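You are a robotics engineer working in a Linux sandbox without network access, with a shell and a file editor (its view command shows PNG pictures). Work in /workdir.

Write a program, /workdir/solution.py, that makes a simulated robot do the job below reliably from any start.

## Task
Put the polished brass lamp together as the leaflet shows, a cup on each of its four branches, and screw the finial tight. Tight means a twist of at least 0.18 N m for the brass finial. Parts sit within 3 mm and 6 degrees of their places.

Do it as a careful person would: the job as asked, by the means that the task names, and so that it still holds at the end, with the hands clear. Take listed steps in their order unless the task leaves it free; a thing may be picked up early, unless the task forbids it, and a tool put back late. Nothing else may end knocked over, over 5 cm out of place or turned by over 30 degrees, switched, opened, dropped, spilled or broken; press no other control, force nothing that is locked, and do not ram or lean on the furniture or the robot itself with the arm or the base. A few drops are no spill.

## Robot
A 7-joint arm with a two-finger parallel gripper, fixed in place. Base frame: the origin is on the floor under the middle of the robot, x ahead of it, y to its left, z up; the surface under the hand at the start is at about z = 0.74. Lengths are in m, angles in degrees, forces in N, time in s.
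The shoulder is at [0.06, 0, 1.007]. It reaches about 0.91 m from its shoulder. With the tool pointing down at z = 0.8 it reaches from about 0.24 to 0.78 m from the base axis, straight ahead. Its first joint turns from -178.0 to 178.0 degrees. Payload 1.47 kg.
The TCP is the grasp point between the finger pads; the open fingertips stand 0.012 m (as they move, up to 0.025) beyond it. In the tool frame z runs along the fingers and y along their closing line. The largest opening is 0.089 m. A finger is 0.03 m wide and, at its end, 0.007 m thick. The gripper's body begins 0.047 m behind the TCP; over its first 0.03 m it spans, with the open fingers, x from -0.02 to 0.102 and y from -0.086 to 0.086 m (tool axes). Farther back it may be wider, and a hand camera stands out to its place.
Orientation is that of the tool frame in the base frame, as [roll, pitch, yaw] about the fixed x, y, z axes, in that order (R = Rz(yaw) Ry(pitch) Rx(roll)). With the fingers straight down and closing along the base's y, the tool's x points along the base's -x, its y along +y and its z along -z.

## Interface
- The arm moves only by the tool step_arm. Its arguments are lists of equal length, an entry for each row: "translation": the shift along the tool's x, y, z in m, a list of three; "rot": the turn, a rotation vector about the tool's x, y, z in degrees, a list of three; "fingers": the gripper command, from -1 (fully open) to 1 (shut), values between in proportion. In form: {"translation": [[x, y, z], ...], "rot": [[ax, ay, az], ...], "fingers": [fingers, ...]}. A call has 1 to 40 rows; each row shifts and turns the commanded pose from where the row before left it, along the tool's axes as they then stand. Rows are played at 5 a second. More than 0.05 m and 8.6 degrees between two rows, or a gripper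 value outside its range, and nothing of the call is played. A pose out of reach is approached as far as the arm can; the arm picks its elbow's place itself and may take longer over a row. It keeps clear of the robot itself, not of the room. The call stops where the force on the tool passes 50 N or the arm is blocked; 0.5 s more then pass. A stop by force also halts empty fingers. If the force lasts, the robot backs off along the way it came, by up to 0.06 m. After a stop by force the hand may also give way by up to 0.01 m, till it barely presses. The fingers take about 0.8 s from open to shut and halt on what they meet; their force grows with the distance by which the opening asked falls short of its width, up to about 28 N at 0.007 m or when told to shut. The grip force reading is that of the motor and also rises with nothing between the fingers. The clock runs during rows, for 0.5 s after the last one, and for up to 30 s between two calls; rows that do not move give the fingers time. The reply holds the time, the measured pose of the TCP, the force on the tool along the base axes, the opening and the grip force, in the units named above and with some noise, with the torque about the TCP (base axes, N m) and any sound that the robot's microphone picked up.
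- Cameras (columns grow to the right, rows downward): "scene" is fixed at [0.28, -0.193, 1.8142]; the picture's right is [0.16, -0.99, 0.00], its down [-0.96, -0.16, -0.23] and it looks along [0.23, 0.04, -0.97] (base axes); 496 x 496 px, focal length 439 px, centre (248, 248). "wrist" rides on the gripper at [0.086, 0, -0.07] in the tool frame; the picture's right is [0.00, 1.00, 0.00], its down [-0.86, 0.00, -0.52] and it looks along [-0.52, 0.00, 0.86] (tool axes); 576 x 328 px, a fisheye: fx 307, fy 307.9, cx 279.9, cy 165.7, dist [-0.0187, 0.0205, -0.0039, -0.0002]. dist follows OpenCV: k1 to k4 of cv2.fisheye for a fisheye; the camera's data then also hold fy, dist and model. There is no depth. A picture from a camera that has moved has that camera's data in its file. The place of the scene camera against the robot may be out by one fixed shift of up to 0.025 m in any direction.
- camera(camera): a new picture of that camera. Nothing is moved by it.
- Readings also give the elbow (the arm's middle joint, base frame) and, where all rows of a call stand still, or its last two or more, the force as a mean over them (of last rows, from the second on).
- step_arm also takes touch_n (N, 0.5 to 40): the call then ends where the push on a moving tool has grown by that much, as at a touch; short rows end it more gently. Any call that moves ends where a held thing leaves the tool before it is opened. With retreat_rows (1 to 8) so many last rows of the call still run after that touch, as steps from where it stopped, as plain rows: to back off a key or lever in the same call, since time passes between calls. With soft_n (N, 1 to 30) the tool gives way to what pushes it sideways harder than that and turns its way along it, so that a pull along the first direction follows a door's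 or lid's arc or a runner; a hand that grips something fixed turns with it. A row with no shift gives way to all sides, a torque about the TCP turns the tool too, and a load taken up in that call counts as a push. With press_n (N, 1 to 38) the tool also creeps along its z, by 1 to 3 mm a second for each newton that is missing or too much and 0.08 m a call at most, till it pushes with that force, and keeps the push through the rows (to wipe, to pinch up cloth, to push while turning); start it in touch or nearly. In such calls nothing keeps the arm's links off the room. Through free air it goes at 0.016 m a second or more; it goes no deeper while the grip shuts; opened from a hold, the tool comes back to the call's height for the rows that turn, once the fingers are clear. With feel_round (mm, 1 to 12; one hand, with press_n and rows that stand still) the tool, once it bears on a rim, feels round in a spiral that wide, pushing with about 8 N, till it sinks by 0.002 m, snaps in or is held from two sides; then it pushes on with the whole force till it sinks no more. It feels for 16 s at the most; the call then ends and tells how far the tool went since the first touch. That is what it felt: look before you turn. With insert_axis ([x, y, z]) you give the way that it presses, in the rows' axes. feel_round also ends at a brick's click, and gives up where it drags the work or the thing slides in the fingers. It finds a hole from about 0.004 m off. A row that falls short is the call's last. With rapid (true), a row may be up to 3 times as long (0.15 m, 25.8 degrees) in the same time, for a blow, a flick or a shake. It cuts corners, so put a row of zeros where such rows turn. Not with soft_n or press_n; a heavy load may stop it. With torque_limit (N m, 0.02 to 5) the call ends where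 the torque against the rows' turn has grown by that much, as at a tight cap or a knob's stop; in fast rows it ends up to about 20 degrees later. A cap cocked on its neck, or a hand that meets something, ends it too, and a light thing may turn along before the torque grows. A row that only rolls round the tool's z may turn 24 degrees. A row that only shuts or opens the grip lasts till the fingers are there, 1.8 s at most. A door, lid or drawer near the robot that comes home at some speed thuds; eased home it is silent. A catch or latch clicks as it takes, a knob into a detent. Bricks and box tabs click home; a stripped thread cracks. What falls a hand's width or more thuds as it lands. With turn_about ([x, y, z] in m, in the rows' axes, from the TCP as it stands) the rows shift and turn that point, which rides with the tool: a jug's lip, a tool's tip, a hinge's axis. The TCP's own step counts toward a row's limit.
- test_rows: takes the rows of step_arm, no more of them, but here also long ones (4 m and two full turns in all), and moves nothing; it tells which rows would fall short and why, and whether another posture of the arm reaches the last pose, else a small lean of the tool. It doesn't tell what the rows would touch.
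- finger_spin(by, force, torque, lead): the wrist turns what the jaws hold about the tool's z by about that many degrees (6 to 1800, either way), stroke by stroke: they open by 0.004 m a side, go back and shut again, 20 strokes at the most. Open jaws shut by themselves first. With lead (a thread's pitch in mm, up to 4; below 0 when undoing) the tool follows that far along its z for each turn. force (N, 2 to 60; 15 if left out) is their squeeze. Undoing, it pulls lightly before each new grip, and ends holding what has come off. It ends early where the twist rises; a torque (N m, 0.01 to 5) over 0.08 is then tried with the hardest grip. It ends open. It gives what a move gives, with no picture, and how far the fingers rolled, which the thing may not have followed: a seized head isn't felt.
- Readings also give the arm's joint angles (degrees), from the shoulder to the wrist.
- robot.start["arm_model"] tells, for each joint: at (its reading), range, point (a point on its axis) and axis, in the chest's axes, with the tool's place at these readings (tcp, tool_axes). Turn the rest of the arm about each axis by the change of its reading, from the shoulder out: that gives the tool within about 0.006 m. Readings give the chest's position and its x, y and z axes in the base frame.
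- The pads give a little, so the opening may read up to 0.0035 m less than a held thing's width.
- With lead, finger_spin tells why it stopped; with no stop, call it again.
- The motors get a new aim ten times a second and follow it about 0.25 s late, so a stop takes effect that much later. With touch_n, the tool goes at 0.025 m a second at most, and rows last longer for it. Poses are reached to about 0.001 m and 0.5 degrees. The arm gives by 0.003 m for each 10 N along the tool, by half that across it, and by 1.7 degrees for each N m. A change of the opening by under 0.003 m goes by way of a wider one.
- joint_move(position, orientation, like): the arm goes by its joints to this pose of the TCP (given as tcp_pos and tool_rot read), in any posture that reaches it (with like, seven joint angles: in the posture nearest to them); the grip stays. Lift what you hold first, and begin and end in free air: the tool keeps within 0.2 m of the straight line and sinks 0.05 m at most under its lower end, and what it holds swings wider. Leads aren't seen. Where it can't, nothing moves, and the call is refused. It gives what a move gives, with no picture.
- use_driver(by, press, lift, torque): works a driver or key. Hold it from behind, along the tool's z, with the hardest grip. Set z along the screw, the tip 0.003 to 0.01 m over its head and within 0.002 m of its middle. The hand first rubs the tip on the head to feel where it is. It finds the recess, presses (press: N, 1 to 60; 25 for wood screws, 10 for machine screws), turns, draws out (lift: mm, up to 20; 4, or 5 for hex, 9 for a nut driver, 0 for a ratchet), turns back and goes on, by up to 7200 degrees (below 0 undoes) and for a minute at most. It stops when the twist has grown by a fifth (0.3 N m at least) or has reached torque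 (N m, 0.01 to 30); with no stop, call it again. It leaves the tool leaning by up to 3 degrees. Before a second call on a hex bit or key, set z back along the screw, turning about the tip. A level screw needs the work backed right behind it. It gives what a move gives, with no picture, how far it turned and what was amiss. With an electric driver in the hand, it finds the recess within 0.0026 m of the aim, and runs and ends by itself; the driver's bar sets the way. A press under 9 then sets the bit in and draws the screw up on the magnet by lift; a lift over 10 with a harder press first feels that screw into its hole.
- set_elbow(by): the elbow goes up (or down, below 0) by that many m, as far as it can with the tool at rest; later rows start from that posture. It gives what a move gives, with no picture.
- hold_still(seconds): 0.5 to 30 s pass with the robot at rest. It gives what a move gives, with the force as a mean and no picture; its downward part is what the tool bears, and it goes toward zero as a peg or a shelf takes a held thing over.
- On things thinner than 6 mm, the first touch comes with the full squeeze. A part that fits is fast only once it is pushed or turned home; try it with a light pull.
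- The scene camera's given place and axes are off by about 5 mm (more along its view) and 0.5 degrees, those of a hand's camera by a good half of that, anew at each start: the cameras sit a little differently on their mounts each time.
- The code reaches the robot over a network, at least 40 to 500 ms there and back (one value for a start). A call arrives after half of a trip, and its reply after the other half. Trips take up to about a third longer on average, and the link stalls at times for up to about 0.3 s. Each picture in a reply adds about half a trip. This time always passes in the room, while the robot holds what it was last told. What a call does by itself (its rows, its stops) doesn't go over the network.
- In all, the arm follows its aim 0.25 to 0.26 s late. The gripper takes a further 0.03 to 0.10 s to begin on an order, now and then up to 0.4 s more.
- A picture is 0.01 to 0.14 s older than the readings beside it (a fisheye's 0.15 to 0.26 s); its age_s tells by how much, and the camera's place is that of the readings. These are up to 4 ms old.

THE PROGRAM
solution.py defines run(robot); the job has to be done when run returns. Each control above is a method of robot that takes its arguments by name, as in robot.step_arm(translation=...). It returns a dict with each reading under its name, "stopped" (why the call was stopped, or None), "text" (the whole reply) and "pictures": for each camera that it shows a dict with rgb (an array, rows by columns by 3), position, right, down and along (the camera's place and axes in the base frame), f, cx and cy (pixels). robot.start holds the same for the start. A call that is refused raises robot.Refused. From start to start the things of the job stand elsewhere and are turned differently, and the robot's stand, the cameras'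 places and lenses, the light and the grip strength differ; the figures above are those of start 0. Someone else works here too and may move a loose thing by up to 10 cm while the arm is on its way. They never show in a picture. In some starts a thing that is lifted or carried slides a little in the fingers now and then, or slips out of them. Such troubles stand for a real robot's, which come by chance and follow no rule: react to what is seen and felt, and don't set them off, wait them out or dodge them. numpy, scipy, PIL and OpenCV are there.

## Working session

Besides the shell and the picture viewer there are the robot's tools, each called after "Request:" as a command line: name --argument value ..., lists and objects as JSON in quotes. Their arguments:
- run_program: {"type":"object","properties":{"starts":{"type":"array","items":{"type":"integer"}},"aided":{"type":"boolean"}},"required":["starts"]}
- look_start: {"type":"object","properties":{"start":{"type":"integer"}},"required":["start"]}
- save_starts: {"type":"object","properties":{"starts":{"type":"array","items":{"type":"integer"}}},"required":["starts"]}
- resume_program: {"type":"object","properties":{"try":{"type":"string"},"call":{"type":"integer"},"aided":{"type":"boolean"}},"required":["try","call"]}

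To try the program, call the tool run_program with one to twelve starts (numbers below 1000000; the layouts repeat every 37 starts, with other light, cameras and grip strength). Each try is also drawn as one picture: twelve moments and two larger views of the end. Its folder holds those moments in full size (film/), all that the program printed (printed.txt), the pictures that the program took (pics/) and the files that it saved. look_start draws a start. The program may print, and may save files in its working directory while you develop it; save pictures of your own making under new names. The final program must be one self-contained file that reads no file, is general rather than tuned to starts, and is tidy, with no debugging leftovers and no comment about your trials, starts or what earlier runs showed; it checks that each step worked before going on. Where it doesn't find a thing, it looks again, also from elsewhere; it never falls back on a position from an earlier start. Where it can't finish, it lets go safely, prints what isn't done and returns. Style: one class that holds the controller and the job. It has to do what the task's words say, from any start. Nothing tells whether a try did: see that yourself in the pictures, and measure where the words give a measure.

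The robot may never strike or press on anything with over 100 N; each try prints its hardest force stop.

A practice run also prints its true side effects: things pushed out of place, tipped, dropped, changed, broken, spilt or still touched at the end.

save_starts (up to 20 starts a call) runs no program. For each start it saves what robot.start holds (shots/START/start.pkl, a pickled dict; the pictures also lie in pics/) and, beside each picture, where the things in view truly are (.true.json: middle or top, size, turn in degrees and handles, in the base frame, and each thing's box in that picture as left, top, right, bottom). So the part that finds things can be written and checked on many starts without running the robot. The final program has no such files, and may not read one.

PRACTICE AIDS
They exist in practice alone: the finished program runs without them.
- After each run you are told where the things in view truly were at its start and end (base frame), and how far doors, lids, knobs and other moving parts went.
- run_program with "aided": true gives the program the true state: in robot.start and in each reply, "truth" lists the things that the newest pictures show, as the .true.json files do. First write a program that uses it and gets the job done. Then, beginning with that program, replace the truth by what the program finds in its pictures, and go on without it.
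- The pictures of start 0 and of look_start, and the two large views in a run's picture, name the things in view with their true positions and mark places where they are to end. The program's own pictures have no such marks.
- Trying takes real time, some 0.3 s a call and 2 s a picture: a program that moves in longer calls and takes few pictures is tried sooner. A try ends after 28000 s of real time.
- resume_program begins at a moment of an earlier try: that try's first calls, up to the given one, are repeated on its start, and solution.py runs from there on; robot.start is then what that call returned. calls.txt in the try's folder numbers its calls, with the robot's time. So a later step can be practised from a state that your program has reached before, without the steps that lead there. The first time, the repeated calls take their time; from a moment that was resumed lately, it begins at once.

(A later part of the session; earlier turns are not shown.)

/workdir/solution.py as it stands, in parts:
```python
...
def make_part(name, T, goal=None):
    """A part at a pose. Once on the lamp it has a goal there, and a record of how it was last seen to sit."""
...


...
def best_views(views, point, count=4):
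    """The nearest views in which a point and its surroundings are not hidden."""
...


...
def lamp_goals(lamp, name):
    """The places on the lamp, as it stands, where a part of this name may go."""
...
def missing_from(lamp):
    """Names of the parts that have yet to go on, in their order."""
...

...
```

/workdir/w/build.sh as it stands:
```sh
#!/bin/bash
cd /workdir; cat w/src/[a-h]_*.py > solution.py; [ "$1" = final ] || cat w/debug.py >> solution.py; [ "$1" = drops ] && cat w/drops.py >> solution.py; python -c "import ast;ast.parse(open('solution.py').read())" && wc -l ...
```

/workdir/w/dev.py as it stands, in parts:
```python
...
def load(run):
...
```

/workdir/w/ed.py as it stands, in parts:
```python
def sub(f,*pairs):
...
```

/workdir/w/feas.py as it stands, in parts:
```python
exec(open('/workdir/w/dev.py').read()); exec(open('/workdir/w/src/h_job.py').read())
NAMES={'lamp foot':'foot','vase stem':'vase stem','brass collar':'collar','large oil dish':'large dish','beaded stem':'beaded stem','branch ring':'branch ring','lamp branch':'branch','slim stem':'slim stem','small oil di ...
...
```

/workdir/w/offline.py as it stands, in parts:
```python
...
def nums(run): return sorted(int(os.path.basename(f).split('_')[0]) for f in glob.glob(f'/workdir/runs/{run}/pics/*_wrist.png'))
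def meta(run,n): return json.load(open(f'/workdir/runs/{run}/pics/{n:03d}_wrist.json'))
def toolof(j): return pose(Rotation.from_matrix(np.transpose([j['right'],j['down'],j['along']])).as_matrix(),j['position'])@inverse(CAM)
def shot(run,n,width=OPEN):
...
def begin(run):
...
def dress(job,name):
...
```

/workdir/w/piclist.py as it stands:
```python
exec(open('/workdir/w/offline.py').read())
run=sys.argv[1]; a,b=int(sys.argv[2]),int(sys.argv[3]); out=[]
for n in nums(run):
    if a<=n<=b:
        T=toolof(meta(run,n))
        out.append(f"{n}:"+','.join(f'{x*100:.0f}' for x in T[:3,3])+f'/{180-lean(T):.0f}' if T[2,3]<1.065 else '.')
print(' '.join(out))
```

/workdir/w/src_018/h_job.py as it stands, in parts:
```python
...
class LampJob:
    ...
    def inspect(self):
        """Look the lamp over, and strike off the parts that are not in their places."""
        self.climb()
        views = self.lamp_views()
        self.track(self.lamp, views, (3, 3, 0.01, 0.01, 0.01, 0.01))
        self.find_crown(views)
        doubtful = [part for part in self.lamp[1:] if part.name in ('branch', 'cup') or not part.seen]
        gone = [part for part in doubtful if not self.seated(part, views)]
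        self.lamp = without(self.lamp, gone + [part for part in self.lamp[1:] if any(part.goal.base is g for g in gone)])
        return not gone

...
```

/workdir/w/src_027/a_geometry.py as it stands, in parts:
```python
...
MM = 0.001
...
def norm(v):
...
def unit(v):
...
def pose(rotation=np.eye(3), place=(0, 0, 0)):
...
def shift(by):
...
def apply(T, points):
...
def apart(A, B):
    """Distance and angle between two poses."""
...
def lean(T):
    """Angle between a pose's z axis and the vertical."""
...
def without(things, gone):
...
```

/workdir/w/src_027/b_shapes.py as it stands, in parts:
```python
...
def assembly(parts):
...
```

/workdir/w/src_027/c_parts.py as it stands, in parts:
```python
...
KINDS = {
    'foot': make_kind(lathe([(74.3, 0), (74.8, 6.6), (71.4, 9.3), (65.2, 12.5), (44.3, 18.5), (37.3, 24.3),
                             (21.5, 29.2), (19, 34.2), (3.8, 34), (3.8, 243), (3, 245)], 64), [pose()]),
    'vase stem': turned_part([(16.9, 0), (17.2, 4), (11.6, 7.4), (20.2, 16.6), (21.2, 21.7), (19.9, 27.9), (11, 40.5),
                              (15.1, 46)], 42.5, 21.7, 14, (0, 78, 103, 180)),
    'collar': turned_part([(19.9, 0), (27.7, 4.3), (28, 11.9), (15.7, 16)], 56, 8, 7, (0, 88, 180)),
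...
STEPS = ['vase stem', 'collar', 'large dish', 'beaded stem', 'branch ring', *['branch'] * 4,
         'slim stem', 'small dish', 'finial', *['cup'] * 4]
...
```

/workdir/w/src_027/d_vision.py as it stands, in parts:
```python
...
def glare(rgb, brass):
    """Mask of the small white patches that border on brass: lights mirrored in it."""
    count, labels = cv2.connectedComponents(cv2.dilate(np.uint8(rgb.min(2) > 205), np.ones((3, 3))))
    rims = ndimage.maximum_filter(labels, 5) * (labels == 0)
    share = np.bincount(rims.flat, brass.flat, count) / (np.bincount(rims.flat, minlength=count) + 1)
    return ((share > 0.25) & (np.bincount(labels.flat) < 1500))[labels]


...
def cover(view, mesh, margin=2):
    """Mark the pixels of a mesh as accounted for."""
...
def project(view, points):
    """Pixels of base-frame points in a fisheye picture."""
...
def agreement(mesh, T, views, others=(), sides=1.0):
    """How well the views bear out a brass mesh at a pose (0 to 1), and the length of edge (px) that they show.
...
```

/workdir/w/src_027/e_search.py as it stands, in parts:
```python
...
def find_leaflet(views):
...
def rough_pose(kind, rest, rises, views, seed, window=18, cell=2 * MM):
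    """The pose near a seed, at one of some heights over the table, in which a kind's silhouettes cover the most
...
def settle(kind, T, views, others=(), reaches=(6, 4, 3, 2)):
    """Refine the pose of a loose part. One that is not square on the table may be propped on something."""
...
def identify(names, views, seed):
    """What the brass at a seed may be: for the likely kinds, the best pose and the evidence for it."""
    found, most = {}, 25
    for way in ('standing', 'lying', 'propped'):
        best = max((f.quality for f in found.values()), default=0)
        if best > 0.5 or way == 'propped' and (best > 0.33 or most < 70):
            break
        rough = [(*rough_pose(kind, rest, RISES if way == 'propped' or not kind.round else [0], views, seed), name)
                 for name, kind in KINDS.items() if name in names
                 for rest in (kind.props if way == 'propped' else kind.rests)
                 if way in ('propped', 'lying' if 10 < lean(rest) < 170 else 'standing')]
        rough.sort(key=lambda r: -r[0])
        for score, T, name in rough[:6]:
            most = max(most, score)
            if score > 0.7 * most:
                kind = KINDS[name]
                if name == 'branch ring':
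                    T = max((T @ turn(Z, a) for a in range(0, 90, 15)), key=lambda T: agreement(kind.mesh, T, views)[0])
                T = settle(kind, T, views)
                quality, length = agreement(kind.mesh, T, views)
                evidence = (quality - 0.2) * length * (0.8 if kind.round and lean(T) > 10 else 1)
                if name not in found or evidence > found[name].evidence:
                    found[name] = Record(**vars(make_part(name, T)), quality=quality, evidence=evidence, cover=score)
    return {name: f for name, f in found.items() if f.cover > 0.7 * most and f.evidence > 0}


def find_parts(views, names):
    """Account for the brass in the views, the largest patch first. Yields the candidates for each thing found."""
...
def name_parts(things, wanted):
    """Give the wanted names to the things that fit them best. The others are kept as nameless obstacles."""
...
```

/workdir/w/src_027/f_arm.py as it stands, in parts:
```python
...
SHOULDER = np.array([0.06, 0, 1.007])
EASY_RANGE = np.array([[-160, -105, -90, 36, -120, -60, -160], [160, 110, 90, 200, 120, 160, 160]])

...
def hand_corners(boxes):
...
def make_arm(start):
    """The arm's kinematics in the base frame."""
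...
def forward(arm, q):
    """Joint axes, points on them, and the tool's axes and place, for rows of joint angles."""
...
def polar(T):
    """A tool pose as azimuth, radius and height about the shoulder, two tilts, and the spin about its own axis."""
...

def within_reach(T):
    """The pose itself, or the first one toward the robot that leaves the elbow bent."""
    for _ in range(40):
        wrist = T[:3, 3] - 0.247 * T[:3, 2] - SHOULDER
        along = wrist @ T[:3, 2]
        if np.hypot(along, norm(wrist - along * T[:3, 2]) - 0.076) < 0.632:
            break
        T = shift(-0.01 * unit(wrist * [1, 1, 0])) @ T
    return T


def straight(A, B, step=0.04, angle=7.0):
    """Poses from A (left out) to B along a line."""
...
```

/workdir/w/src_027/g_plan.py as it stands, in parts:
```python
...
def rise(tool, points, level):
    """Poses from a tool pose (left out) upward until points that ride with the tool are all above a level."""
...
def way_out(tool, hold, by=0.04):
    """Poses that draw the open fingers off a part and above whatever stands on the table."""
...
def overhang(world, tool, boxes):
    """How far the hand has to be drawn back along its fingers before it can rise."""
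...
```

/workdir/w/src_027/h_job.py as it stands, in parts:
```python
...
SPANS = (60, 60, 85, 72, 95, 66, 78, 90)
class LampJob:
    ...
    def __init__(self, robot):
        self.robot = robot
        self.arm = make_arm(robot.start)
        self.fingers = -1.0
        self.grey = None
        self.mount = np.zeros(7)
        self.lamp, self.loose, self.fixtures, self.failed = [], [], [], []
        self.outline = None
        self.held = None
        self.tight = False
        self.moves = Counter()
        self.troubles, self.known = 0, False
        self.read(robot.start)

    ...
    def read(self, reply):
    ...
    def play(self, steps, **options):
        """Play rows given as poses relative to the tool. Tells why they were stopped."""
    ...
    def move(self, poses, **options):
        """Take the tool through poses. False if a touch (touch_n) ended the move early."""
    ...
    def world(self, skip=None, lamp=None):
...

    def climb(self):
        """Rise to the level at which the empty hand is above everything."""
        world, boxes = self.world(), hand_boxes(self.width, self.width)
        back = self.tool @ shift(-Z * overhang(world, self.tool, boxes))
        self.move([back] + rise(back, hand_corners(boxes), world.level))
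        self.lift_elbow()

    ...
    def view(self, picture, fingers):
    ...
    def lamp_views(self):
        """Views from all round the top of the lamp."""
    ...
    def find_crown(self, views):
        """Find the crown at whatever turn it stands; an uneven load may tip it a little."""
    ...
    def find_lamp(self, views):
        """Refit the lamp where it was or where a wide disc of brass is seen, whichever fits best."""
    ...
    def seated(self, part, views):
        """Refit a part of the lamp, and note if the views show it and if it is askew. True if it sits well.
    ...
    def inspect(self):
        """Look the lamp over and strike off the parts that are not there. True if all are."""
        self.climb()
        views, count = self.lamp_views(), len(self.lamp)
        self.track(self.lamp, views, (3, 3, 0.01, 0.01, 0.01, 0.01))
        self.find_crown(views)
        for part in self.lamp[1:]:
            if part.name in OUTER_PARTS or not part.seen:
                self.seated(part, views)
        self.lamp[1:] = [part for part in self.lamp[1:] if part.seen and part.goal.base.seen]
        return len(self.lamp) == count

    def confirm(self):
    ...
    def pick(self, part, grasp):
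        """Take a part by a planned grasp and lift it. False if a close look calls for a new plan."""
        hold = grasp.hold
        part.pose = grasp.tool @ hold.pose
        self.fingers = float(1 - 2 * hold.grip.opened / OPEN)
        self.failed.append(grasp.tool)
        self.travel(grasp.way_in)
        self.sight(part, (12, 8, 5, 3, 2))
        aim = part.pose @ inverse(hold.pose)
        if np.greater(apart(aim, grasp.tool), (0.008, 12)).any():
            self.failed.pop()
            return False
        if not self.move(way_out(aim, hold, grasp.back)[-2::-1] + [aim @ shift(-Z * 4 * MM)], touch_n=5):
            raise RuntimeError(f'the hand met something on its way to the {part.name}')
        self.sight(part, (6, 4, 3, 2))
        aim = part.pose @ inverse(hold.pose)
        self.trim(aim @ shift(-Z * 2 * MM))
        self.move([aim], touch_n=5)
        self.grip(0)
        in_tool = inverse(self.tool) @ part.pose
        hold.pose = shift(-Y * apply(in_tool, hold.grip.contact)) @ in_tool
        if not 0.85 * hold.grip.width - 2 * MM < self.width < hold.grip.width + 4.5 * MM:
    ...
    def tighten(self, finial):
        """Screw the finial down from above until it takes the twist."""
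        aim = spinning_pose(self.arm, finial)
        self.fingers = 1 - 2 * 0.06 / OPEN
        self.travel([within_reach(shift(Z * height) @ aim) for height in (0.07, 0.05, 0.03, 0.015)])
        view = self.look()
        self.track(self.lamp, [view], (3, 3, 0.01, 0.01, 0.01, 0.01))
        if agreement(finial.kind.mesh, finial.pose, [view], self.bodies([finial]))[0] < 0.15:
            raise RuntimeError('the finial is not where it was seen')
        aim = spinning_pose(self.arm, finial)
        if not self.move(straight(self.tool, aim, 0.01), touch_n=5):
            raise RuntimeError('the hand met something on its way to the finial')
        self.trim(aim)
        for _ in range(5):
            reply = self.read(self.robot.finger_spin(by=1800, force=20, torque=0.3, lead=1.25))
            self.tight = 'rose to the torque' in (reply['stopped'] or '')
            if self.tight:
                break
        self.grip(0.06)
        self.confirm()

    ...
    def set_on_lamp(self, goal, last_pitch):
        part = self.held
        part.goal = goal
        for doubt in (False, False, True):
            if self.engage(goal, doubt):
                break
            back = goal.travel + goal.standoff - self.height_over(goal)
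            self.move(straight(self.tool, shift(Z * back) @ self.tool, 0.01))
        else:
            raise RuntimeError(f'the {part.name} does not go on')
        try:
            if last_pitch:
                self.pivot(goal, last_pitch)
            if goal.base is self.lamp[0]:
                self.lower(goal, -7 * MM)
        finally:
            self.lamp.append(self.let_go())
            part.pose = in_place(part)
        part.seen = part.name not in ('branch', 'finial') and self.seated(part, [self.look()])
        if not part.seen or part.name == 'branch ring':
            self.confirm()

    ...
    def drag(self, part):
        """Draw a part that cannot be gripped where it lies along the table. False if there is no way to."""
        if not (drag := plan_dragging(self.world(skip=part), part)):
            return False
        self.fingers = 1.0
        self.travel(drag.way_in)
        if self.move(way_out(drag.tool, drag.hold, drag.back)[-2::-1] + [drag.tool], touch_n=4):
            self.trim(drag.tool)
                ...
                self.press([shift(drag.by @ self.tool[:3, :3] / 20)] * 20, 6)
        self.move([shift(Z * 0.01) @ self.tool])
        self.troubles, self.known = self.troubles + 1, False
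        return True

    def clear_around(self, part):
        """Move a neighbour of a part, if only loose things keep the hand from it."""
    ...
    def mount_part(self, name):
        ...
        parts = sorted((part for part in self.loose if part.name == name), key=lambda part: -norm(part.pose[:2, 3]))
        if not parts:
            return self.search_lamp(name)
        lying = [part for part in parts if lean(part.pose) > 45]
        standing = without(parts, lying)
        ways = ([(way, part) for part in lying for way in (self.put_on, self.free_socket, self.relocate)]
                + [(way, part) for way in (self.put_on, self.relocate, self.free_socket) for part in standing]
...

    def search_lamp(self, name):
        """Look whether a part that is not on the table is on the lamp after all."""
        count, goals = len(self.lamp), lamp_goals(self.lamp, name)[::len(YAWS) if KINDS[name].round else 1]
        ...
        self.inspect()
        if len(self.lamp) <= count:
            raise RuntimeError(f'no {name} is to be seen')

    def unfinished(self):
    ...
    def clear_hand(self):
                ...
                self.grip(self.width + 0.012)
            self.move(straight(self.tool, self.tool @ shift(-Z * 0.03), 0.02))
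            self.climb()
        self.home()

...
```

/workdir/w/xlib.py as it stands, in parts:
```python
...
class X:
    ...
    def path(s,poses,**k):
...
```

View /workdir/w/m0.png

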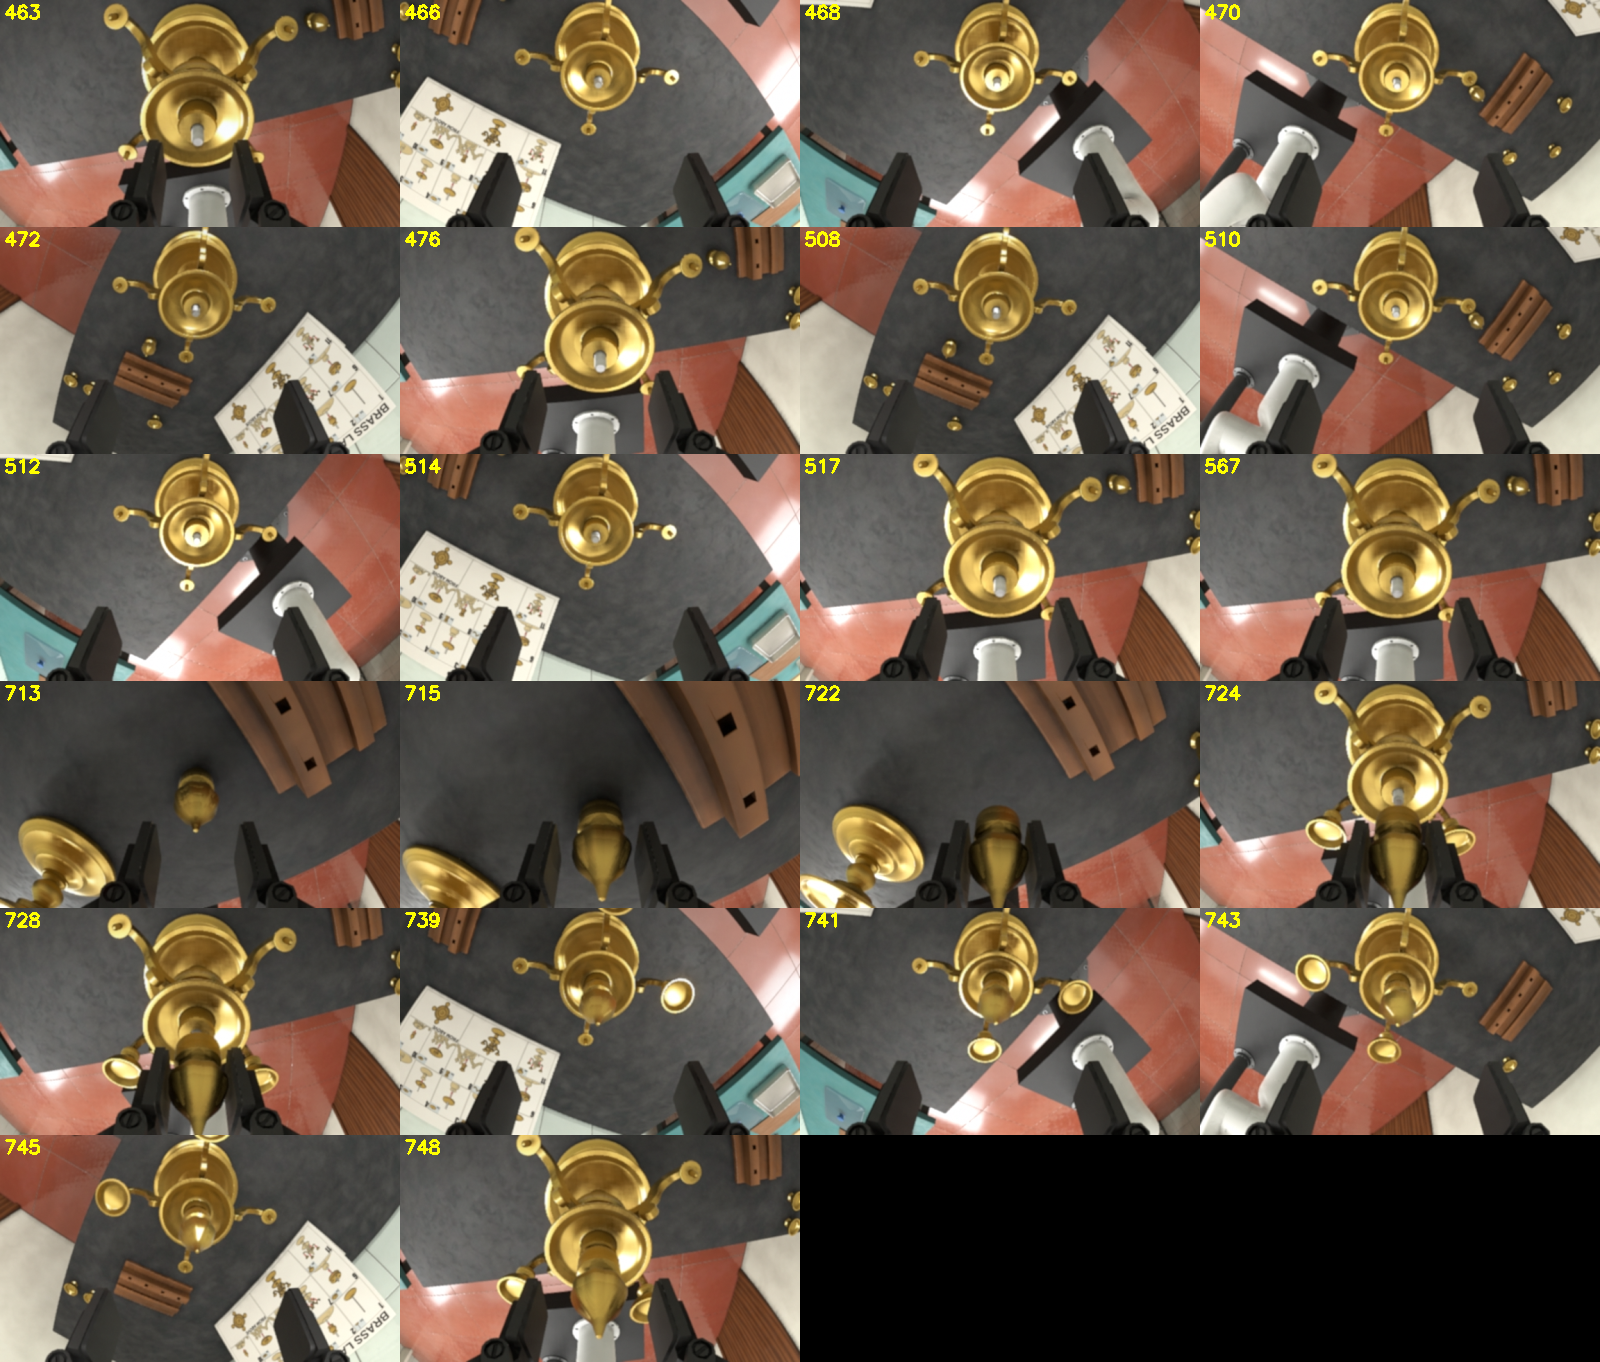

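```bash
cd /workdir; w/build.sh final; cat >> w/offline.py <<'E'
def first_survey(run):
    job,r=begin(run); ns=[n for n in nums(run) if 0<n<r[0][0]][6:]; views=[job.view(*shot(run,n)) for n in ns]
    leaflet=find_leaflet(views)
    for v in views: cover(v,leaflet,4); cover(v,assembly(job.lamp),3)
    return job,views,ns
E
cat > w/t12.py <<'E'
exec(open('/workdir/w/offline.py').read())
_id=identify
def identify(names,views,seed):
    f=_id(names,views,seed); print('  seed',(seed[:2]*1e3).round(),[N[[v is w for w in V].index(True)] for v in views],'; '.join(f'{n} {apply(p.pose,p.kind.middle)[0]*1e3:.0f},{apply(p.pose,p.kind.middle)[1]*1e3:.0f} ln{lean(p.pose):.0f} q{p.quality:.2f} e{p.evidence:.0f} c{p.cover:.0f}' for n,p in f.items())); return f
for run in sys.argv[1:]:
    job,V,N=first_survey(run); print(run)
    loose=name_parts(list(find_parts(V,sorted(set(STEPS)))),STEPS); print([p.name for p in loose])
E
export OMP_NUM_THREADS=1; python w/t12.py 027_start132 > /tmp/a & python w/t12.py 025_start117 > /tmp/b; wait; cat /tmp/a /tmp/b; python w/piclist.py 027_start124 50 260
```

```text
1744 solution.py
027_start132
  seed [402. 124.] [30, 28, 33] large dish 402,124 ln0 q0.60 e678 c3152
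  seed [ 314. -296.] [23, 45, 20] small dish 313,-295 ln0 q0.65 e495 c1089
  seed [743.  74.] [40, 38, 43] branch ring 743,74 ln0 q0.50 e279 c685; collar 745,75 ln0 q0.45 e126 c655; vase stem 735,73 ln0 q0.24 e25 c481
  seed [578. 203.] [38, 28, 33] collar 577,204 ln0 q0.68 e244 c567; branch ring 577,204 ln0 q0.35 e160 c520
  seed [ 491. -669.] [45, 48, 43] cup 489,-665 ln0 q0.46 e145 c440; vase stem 487,-669 ln78 q0.25 e18 c370; beaded stem 491,-671 ln90 q0.28 e22 c363; finial 489,-660 ln86 q0.26 e14 c315
  seed [ 607. -533.] [45, 43, 48] cup 604,-530 ln0 q0.47 e151 c433; vase stem 606,-533 ln0 q0.27 e35 c370; beaded stem 609,-533 ln90 q0.28 e23 c352; finial 605,-532 ln0 q0.26 e18 c340
  seed [ 376. -523.] [45, 48, 25] cup 377,-520 ln0 q0.50 e171 c420; vase stem 377,-518 ln180 q0.35 e72 c383; beaded stem 375,-522 ln0 q0.33 e62 c319; finial 375,-521 ln0 q0.28 e26 c310
  seed [ 307. -529.] [48, 45, 25] cup 310,-527 ln0 q0.53 e184 c424; vase stem 309,-527 ln0 q0.32 e68 c360; beaded stem 308,-529 ln0 q0.29 e41 c322
  seed [ 616. -157.] [43, 23, 40] vase stem 615,-157 ln0 q0.59 e223 c361; finial 617,-155 ln0 q0.32 e40 c320; beaded stem 617,-155 ln0 q0.26 e28 c318
  seed [ 670. -470.] [45, 43, 48] branch 680,-493 ln4 q0.38 e138 c195
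  seed [ 536. -281.] [43, 23, 28] branch 560,-277 ln4 q0.45 e200 c213
  seed [ 524. -436.] [45, 43, 48] branch 556,-444 ln3 q0.45 e211 c173
  seed [547. 122.] [30, 28, 38] slim stem 546,121 ln0 q0.39 e62 c100; beaded stem 547,123 ln0 q0.34 e80 c76
  seed [ 457. -277.] [25, 23, 45] slim stem 459,-279 ln144 q0.21 e5 c119
  seed [ 401. -398.] [45, 20, 25] branch 434,-391 ln6 q0.47 e237 c176
  seed [ 590. -226.] [43, 23, 28] slim stem 589,-227 ln0 q0.70 e179 c162
  seed [ 449. -280.] [23, 25, 45] 
['large dish', 'small dish', 'branch ring', 'collar', 'cup', 'cup', 'cup', 'cup', 'vase stem', 'branch', 'branch', 'branch', 'beaded stem', None, 'branch', 'slim stem']
025_start117
  seed [420. 253.] [23, 45, 20] large dish 420,254 ln0 q0.59 e729 c3199
  seed [353.  45.] [25, 23, 28] small dish 353,46 ln0 q0.60 e470 c1146
  seed [683. 217.] [45, 43, 20] branch ring 682,217 ln0 q0.52 e302 c671; collar 685,217 ln0 q0.45 e128 c638; cup 676,216 ln0 q0.22 e12 c481; vase stem 675,218 ln0 q0.22 e13 c471
  seed [615. 386.] [45, 48, 43] collar 615,387 ln0 q0.70 e256 c591; branch ring 614,385 ln0 q0.32 e112 c545
  seed [ 625. -328.] [38, 40, 33] branch 622,-327 ln91 q0.47 e268 c379
  seed [ 609. -428.] [38, 40, 35] cup 607,-426 ln0 q0.46 e152 c421; vase stem 606,-426 ln180 q0.27 e34 c369; beaded stem 609,-428 ln0 q0.27 e32 c330; finial 608,-428 ln0 q0.29 e28 c322
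  seed [ 385. -191.] [30, 28, 33] cup 386,-190 ln0 q0.50 e183 c397; vase stem 384,-190 ln0 q0.24 e26 c353; beaded stem 385,-188 ln0 q0.30 e49 c321; finial 385,-190 ln0 q0.27 e24 c313
  seed [ 402. -426.] [38, 35, 33] cup 402,-424 ln0 q0.53 e184 c389; vase stem 403,-424 ln0 q0.39 e109 c369; beaded stem 402,-421 ln0 q0.28 e43 c280
  seed [ 327. -119.] [28, 30, 25] cup 327,-118 ln0 q0.44 e147 c385; beaded stem 322,-116 ln90 q0.24 e13 c319; finial 324,-118 ln0 q0.21 e3 c321; vase stem 324,-121 ln78 q0.29 e37 c309; collar 327,-122 ln88 q0.20 e1 c277
  seed [ 680. -173.] [40, 43, 38] branch 679,-178 ln4 q0.41 e175 c209
  seed [ 383. -262.] [30, 38, 28] vase stem 383,-263 ln0 q0.62 e254 c336; finial 380,-259 ln0 q0.42 e77 c304; cup 377,-257 ln180 q0.22 e7 c263
  seed [ 313. -251.] [30, 33, 28] branch 316,-248 ln4 q0.42 e199 c166
  seed [656. -54.] [43, 40, 23] branch 656,-44 ln4 q0.44 e207 c195
  seed [594.  83.] [43, 25, 23] beaded stem 595,82 ln0 q0.41 e95 c158; finial 598,82 ln0 q0.24 e9 c157; slim stem 594,82 ln0 q0.45 e71 c149
  seed [ 330. -447.] [33, 35, 30] slim stem 330,-446 ln29 q0.21 e3 c124
  seed [651.  57.] [43, 28, 23] slim stem 651,57 ln0 q0.66 e163 c157
['large dish', 'small dish', 'branch ring', 'collar', 'branch', 'cup', 'cup', 'cup', 'cup', 'branch', 'vase stem', 'branch', 'branch', 'beaded stem', None, 'slim stem']
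. . . . 62:37,18,83/0 64:37,18,78/0 73:37,18,86/0 76:48,-0,104/0 79:48,-0,102/0 99:50,-3,83/42 103:31,38,83/0 106:31,37,77/0 113:31,37,85/0 116:48,-0,103/0 120:48,-0,101/1 138:51,2,87/42 142:49,16,84/0 . . . . . . . . . . . . . . . . 188:56,16,83/0 190:56,16,78/0 198:56,16,86/0 200:48,-0,104/1 203:48,-0,103/1 222:50,-4,90/42 225:30,23,84/0 227:31,24,79/0 235:31,23,86/0 237:49,-0,105/0 240:48,-0,103/0 256:50,-2,93/42 260:57,35,83/0
```

```bash
cd /workdir; cat > w/t13.py <<'E'
exec(open('/workdir/w/offline.py').read())
rows=[]
for run,P,ns in (('027_start132',(.457,-.28),[25,23,45]),('027_start132',(.547,.122),[30,28,38]),('025_start117',(.33,-.447),[33,35,30])):
    job,V,N=first_survey(run); row=[]; seed=np.array([*P,.758]); views=[V[N.index(n)] for n in ns]
    for n,v in zip(ns,views):
        x,y=project(v,np.array([*P,.768])); rgb=shot(run,n)[0]['rgb'][...,::-1]
        for im in (rgb,np.dstack([np.uint8(v.brass*255)]*3)): row.append(cv2.resize(cv2.getRectSubPix(np.ascontiguousarray(im),(64,64),(x,y)),(256,256),interpolation=cv2.INTER_NEAREST))
    rows.append(np.hstack(row))
    for name in ('finial','beaded stem','slim stem','vase stem'):
        k=KINDS[name]; s,T=rough_pose(k,k.rests[0],[0],views,seed); T2=settle(k,T,views); print(run,name,round(s),T[:2,3],T2[:2,3],agreement(k.mesh,T2,views))
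cv2.imwrite('/workdir/w/m0.png',np.vstack(rows))
E
python w/t13.py
```

```text
027_start132 finial 99 [ 0.457 -0.278] [ 0.457 -0.279] (np.float64(0.33444476219053243), np.float64(356.0))
027_start132 beaded stem 88 [ 0.457 -0.278] [ 0.457 -0.279] (np.float64(0.2218823370397892), np.float64(584.0))
027_start132 slim stem 144 [ 0.457 -0.278] [ 0.458 -0.278] (np.float64(0.15484948311583818), np.float64(352.0))
027_start132 vase stem -35 [ 0.455 -0.28 ] [ 0.454 -0.282] (np.float64(0.12662931938830813), np.float64(596.0))
027_start132 finial 84 [0.547 0.124] [0.549 0.124] (np.float64(0.20239204225044136), np.float64(344.0))
027_start132 beaded stem 75 [0.547 0.122] [0.547 0.123] (np.float64(0.33674373258317086), np.float64(584.0))
027_start132 slim stem 99 [0.547 0.122] [0.546 0.122] (np.float64(0.38168869093377505), np.float64(336.0))
027_start132 vase stem -43 [0.547 0.122] [0.547 0.122] (np.float64(0.09677814479478708), np.float64(590.0))
025_start117 finial 88 [ 0.328 -0.447] [ 0.328 -0.447] (np.float64(0.41483709771016675), np.float64(332.0))
025_start117 beaded stem 76 [ 0.328 -0.447] [ 0.329 -0.446] (np.float64(0.23777829040558185), np.float64(574.0))
025_start117 slim stem 129 [ 0.33  -0.447] [ 0.33  -0.449] (np.float64(0.16929718025809098), np.float64(344.0))
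025_start117 vase stem -56 [ 0.332 -0.451] [ 0.331 -0.451] (np.float64(0.1159744939364852), np.float64(588.0))
```

View /workdir/w/m0.png

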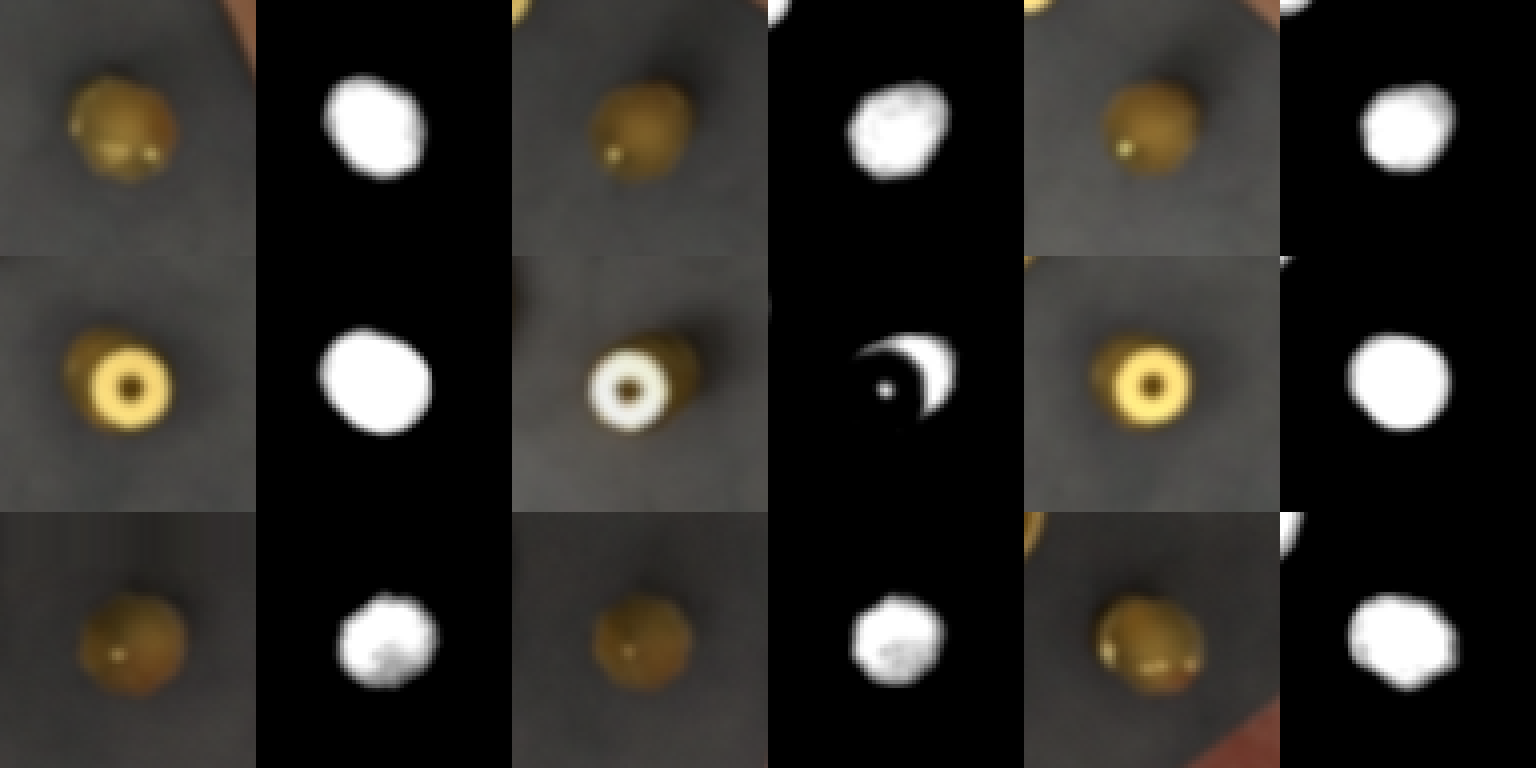

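```bash
cd /workdir; python - <<'E'
exec(open('/workdir/w/ed.py').read())
sub('d_vision.py',('(share > 0.25)','(share > 0.15)'))
sub('e_search.py',
('''    found, most = {}, 25
''','''    found, most = {}, 0

    def likely(score):
        return score > max(0.7 * most - 40, 0.4 * most, 18)

'''),
('if score > 0.7 * most:','if likely(score):'),
('if f.cover > 0.7 * most and','if likely(f.cover) and'))
sub('h_job.py',
('''        back = self.tool @ shift(-Z * overhang(world, self.tool, boxes))
        self.move([back] + rise(back, hand_corners(boxes), world.level))
''','''        if back := overhang(world, self.tool, boxes):
            self.back_off(back)
        self.move(rise(self.tool, hand_corners(boxes), world.level))
'''),
('''    def climb(self):
''','''    def back_off(self, by):
        """Draw the hand back along its fingers, as far as the arm can."""
        self.play([shift(-Z * by / 2)] * 2)

    def climb(self):
'''),
('''            self.move(straight(self.tool, self.tool @ shift(-Z * 0.03), 0.02))
''','''            self.back_off(0.03)
'''),
('''        if np.greater(apart(aim, grasp.tool), (0.008, 12)).any():
            self.failed.pop()
            return False
        if not self.move(way_out(aim, hold, grasp.back)[-2::-1] + [aim @ shift(-Z * 4 * MM)], touch_n=5):
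''','''        way = way_out(aim, hold, grasp.back)[-2::-1] + [aim @ shift(-Z * 4 * MM)]
        if np.greater(apart(aim, grasp.tool), (0.008, 12)).any() or max(map(stretch, way)) > FULL_STRETCH:
            self.failed.pop()
            return False
        if not self.move(way, touch_n=5):
'''),
('''        self.moves = Counter()
''','''        self.moves, self.struck_off = Counter(), set()
'''),
('''        self.lamp[1:] = [part for part in self.lamp[1:] if part.seen and part.goal.base.seen]
        return len(self.lamp) == count
''','''        gone = [part for part in self.lamp[1:] if not (part.seen and part.goal.base.seen)]
        self.strike_off(gone)
        return not gone

    def strike_off(self, parts):
        self.lamp = without(self.lamp, parts)
        self.struck_off |= {part.name for part in parts}
'''),
('''        views, count = self.lamp_views(), len(self.lamp)
''','''        views = self.lamp_views()
'''),
('''            raise RuntimeError('the finial is not where it was seen')
''','''            self.strike_off([finial])
            raise RuntimeError('the finial is not on the rod')
'''),
('''        if not parts:
            return self.search_lamp(name)
''','''        if not parts:
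            if name in self.struck_off and self.search_lamp(name):
                return
            raise RuntimeError(f'no {name} is to be seen')
'''),
('''"""Look whether a part that is not on the table is on the lamp after all."""''','''"""Look whether a part that was struck off is on the lamp after all."""'''),
('''        if len(self.lamp) <= count:
            raise RuntimeError(f'no {name} is to be seen')
''','''        return len(self.lamp) > count
'''),
('''                self.troubles, self.known = self.troubles + 1, False
        left =''','''                self.troubles, self.known = self.troubles + 1, False
                if self.troubles > len(SPANS) + 3:
                    break
        left ='''))
sub('f_arm.py',
('''def within_reach(T):
    """The pose itself, or the first one toward the robot that leaves the elbow bent."""
    for _ in range(40):
        wrist = T[:3, 3] - 0.247 * T[:3, 2] - SHOULDER
        along = wrist @ T[:3, 2]
        if np.hypot(along, norm(wrist - along * T[:3, 2]) - 0.076) < 0.632:
            break
        T = shift(-0.01 * unit(wrist * [1, 1, 0])) @ T
    return T
''','''def wrist(T):
    """Where a tool pose has the wrist, from the shoulder."""
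    return T[:3, 3] - 0.247 * T[:3, 2] - SHOULDER


def stretch(T):
    """The distance that upper arm and forearm have to span for a tool pose."""
    along = wrist(T) @ T[:3, 2]
    return np.hypot(along, norm(wrist(T) - along * T[:3, 2]) - 0.076)


def within_reach(T):
    """The pose itself, or the first one toward the robot that leaves the elbow bent."""
    for _ in range(40):
        if stretch(T) < EASY_STRETCH:
            break
        T = shift(-0.01 * unit(wrist(T) * [1, 1, 0])) @ T
    return T
'''),
('''EASY_RANGE =''','''EASY_STRETCH, FULL_STRETCH = 0.632, 0.66
EASY_RANGE ='''))
E
python - <<'E'
exec(open('/workdir/w/offline.py').read())
arm=make_arm(pickle.load(open('/workdir/shots/0/start.pkl','rb')))
T=pose(Rotation.from_euler('xyz',[168.9,10.2,-47.4],degrees=True).as_matrix(),[0.6439,-0.3137,0.8149]); print('stuck',stretch(T),stretch(T@shift(-Z*.015)))
for q4 in (22.4,25,29,32,36,40,45,50):
    o=[]
    for q in ([0,70,0,q4,0,95,0],[0,70,0,q4,0,60,0],[0,70,0,q4,30,40,0],[0,60,0,q4,0,10,0]):
        _,_,R,p=forward(arm,np.array([q],float)); o.append(round(stretch(pose(R[0],p[0])),4))
    print(q4,o)
E
```

```text
stuck 0.6488868957575555 0.6539446496349623
22.4 [np.float64(0.6487), np.float64(0.6486), np.float64(0.648), np.float64(0.6485)]
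25 [np.float64(0.6486), np.float64(0.6485), np.float64(0.6478), np.float64(0.6484)]
29 [np.float64(0.6478), np.float64(0.6477), np.float64(0.6469), np.float64(0.6476)]
32 [np.float64(0.6467), np.float64(0.6466), np.float64(0.6456), np.float64(0.6465)]
36 [np.float64(0.6445), np.float64(0.6444), np.float64(0.6433), np.float64(0.6443)]
40 [np.float64(0.6416), np.float64(0.6415), np.float64(0.6402), np.float64(0.6413)]
45 [np.float64(0.6368), np.float64(0.6367), np.float64(0.6351), np.float64(0.6365)]
50 [np.float64(0.6308), np.float64(0.6307), np.float64(0.6289), np.float64(0.6306)]
```

```bash
cd /workdir; python - <<'E'
exec(open('/workdir/w/ed.py').read())
sub('f_arm.py',('0.632, 0.66','0.632, 0.647'))
sub('h_job.py',
('''        way = way_out(aim, hold, grasp.back)[-2::-1] + [aim @ shift(-Z * 4 * MM)]
        if np.greater(apart(aim, grasp.tool), (0.008, 12)).any() or max(map(stretch, way)) > FULL_STRETCH:
            self.failed.pop()
            return False
''','''        if np.greater(apart(aim, grasp.tool), (0.008, 12)).any():
            self.failed.pop()
            return False
        way = way_out(aim, hold, grasp.back)[-2::-1] + [aim @ shift(-Z * 4 * MM)]
        if max(map(stretch, way)) > FULL_STRETCH:
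            return False
'''),
('self.moves, self.struck_off =','self.moves, self.brought ='),
('''        gone = [part for part in self.lamp[1:] if not (part.seen and part.goal.base.seen)]
        self.strike_off(gone)
        return not gone

    def strike_off(self, parts):
        self.lamp = without(self.lamp, parts)
        self.struck_off |= {part.name for part in parts}
''','''        gone = [part for part in self.lamp[1:] if not (part.seen and part.goal.base.seen)]
        self.lamp = without(self.lamp, gone)
        return not gone
'''),
('self.strike_off([finial])','self.lamp = without(self.lamp, [finial])'),
('name in self.struck_off','name in self.brought'),
('a part that was struck off is on the lamp after all','a part that was brought to the lamp and struck off is there after all'),
('''        part.goal = goal
        for doubt''','''        part.goal = goal
        self.brought.add(part.name)
        for doubt'''))
E
w/build.sh final; awk 'length>120{print FNR": "length": "$0}' solution.py
cat > w/t14.py <<'E'
exec(open('/workdir/w/offline.py').read())
out={}
for run in sorted(os.path.basename(d) for d in glob.glob('/workdir/runs/02[57]_*')):
    job,r=begin(run); ns=nums(run); P={n:polar(toolof(meta(run,n))) for n in ns}; groups=[[]]
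    for n in ns[7:]:
        p=P[n]; near=abs(p[1]-.46)<.004 and abs(p[2]-.083)<.004; far=abs(p[1]-.52)<.004 and abs(p[4]+38)<1
        if near and groups[-1] and abs(P[groups[-1][-1]][4])>30 or not (near or far): groups.append([])
        if near or far: groups[-1].append(n)
    foot=job.lamp[0]
    for g in [g for g in groups if len(g)>=12][:4]:
        if run=='025_start115' and g[0]>100: continue
        views=[job.view(*shot(run,n)) for n in g]; leaflet=find_leaflet(views)
        for v in views: cover(v,leaflet,4)
        job.lamp=[foot]
        after=[x for x in r[1:] if 0<x[0]-g[-1]<6]
        job.find_lamp(views) if not after else None
        if after:
            lv=[job.view(*shot(run,n)) for n in after[0]]; best=(-1,None)
            for name in dict.fromkeys(STEPS[:-4]):
                job.lamp=[foot]; dress(job,name); job.find_crown(lv)
                job.lamp=[p for p in job.lamp if p.name!='branch' or job.seated(p,lv)]
                q,l=agreement(assembly(job.lamp),pose(),lv+best_views(views,foot.pose[:3,3]))
                if (q-.2)*l>best[0]+5: best=((q-.2)*l,job.lamp)
            job.lamp=best[1] or [foot]
            if job.lamp[-1].name=='finial':
                for goal in lamp_goals(job.lamp,'cup')[::24]:
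                    p=make_part('cup',goal.base.pose@goal.offset,goal); job.lamp.append(p)
                    if not job.seated(p,lv): job.lamp.pop()
        for v in views: cover(v,assembly(job.lamp),3)
        wanted=missing_from(job.lamp); t0=time.process_time()
        loose=name_parts(list(find_parts(views,sorted(set(wanted)))),wanted)
        out[run,g[0]]=(wanted,[(p.name,apply(p.pose,p.kind.middle),lean(p.pose),getattr(p,'quality',0)) for p in loose],time.process_time()-t0)
pickle.dump(out,open(sys.argv[1],'wb'))
E
export OMP_NUM_THREADS=1; SRC=/workdir/w/src_027 python w/t14.py /tmp/old.pkl & python w/t14.py /tmp/new.pkl; wait
cat > w/t15.py <<'E'
import pickle,numpy as np
from collections import Counter
A,B=[pickle.load(open(f'/tmp/{n}.pkl','rb')) for n in ('old','new')]
f=lambda p:f'{p[0]} {(p[1]*1e3).round()} ln{p[2]:.0f} q{p[3]:.2f}'
same=lambda p,q:p[0]==q[0] and np.linalg.norm(p[1]-q[1])<.003 and abs(p[2]-q[2])<8
for k in A:
    a,b=A[k],B[k]; miss=[list((Counter(x[0])-Counter(p[0] for p in x[1])).elements()) for x in (a,b)]
    print(k[0][-3:],k[1],len(b[0]),f'{a[2]:.0f}s {b[2]:.0f}s',miss if any(miss) else '','-',[f(p) for p in a[1] if not any(same(p,q) for q in b[1])],'+',[f(p) for p in b[1] if not any(same(p,q) for q in a[1])])
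E
python w/t15.py
```

```text
1772 solution.py
Still running in the background as job /tmp/bash_jobs.1000/56bc5cfa19d5 (pid 3273).
```

```bash
J=/tmp/bash_jobs.1000/56bc5cfa19d5; ls $J; cat $J/rc; tail -60 $J/stdout; tail -20 $J/stderr; ps aux | grep python | head
```

```text
pid
stderr
stdout
waiter
1772 solution.py
agent     3309  0.0  0.0   4320  2648 ?        S    16:05   0:00 grep pythoncat: /tmp/bash_jobs.1000/56bc5cfa19d5/rc: No such file or directory
```

```bash
cd /workdir; diff w/solution_027.py solution.py
```

```text
254c254
<     return ((share > 0.25) & (np.bincount(labels.flat) < 1500))[labels]
---
>     return ((share > 0.15) & (np.bincount(labels.flat) < 1500))[labels]
601c601,605
<     found, most = {}, 25
---
>     found, most = {}, 0
> 
>     def likely(score):
>         return score > max(0.7 * most - 40, 0.4 * most, 18)
> 
613c617
<             if score > 0.7 * most:
---
>             if likely(score):
622c626
<     return {name: f for name, f in found.items() if f.cover > 0.7 * most and f.evidence > 0}
---
>     return {name: f for name, f in found.items() if likely(f.cover) and f.evidence > 0}
666a671
> EASY_STRETCH, FULL_STRETCH = 0.632, 0.647
768a774,784
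> def wrist(T):
>     """Where a tool pose has the wrist, from the shoulder."""
>     return T[:3, 3] - 0.247 * T[:3, 2] - SHOULDER
> 
> 
> def stretch(T):
>     """The distance that upper arm and forearm have to span for a tool pose."""
>     along = wrist(T) @ T[:3, 2]
>     return np.hypot(along, norm(wrist(T) - along * T[:3, 2]) - 0.076)
> 
> 
772,774c788
<         wrist = T[:3, 3] - 0.247 * T[:3, 2] - SHOULDER
<         along = wrist @ T[:3, 2]
<         if np.hypot(along, norm(wrist - along * T[:3, 2]) - 0.076) < 0.632:
---
>         if stretch(T) < EASY_STRETCH:
776c790
<         T = shift(-0.01 * unit(wrist * [1, 1, 0])) @ T
---
>         T = shift(-0.01 * unit(wrist(T) * [1, 1, 0])) @ T
1158c1172
<         self.moves = Counter()
---
>         self.moves, self.brought = Counter(), set()
1223a1238,1241
>     def back_off(self, by):
>         """Draw the hand back along its fingers, as far as the arm can."""
>         self.play([shift(-Z * by / 2)] * 2)
> 
1227,1228c1245,1247
<         back = self.tool @ shift(-Z * overhang(world, self.tool, boxes))
<         self.move([back] + rise(back, hand_corners(boxes), world.level))
---
>         if back := overhang(world, self.tool, boxes):
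>             self.back_off(back)
>         self.move(rise(self.tool, hand_corners(boxes), world.level))
1409c1428
<         views, count = self.lamp_views(), len(self.lamp)
---
>         views = self.lamp_views()
1415,1416c1434,1436
<         self.lamp[1:] = [part for part in self.lamp[1:] if part.seen and part.goal.base.seen]
<         return len(self.lamp) == count
---
>         gone = [part for part in self.lamp[1:] if not (part.seen and part.goal.base.seen)]
>         self.lamp = without(self.lamp, gone)
>         return not gone
1436c1456,1459
<         if not self.move(way_out(aim, hold, grasp.back)[-2::-1] + [aim @ shift(-Z * 4 * MM)], touch_n=5):
---
>         way = way_out(aim, hold, grasp.back)[-2::-1] + [aim @ shift(-Z * 4 * MM)]
>         if max(map(stretch, way)) > FULL_STRETCH:
>             return False
>         if not self.move(way, touch_n=5):
1519c1542,1543
<             raise RuntimeError('the finial is not where it was seen')
---
>             self.lamp = without(self.lamp, [finial])
>             raise RuntimeError('the finial is not on the rod')
1550a1575
>         self.brought.add(part.name)
1664c1689,1691
<             return self.search_lamp(name)
---
>             if name in self.brought and self.search_lamp(name):
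>                 return
>             raise RuntimeError(f'no {name} is to be seen')
1674c1701
<         """Look whether a part that is not on the table is on the lamp after all."""
---
>         """Look whether a part that was brought to the lamp and struck off is there after all."""
1678,1679c1705
<         if len(self.lamp) <= count:
<             raise RuntimeError(f'no {name} is to be seen')
---
>         return len(self.lamp) > count
1711c1737
<             self.move(straight(self.tool, self.tool @ shift(-Z * 0.03), 0.02))
---
>             self.back_off(0.03)
1737a1764,1765
>                 if self.troubles > len(SPANS) + 3:
>                     break
```

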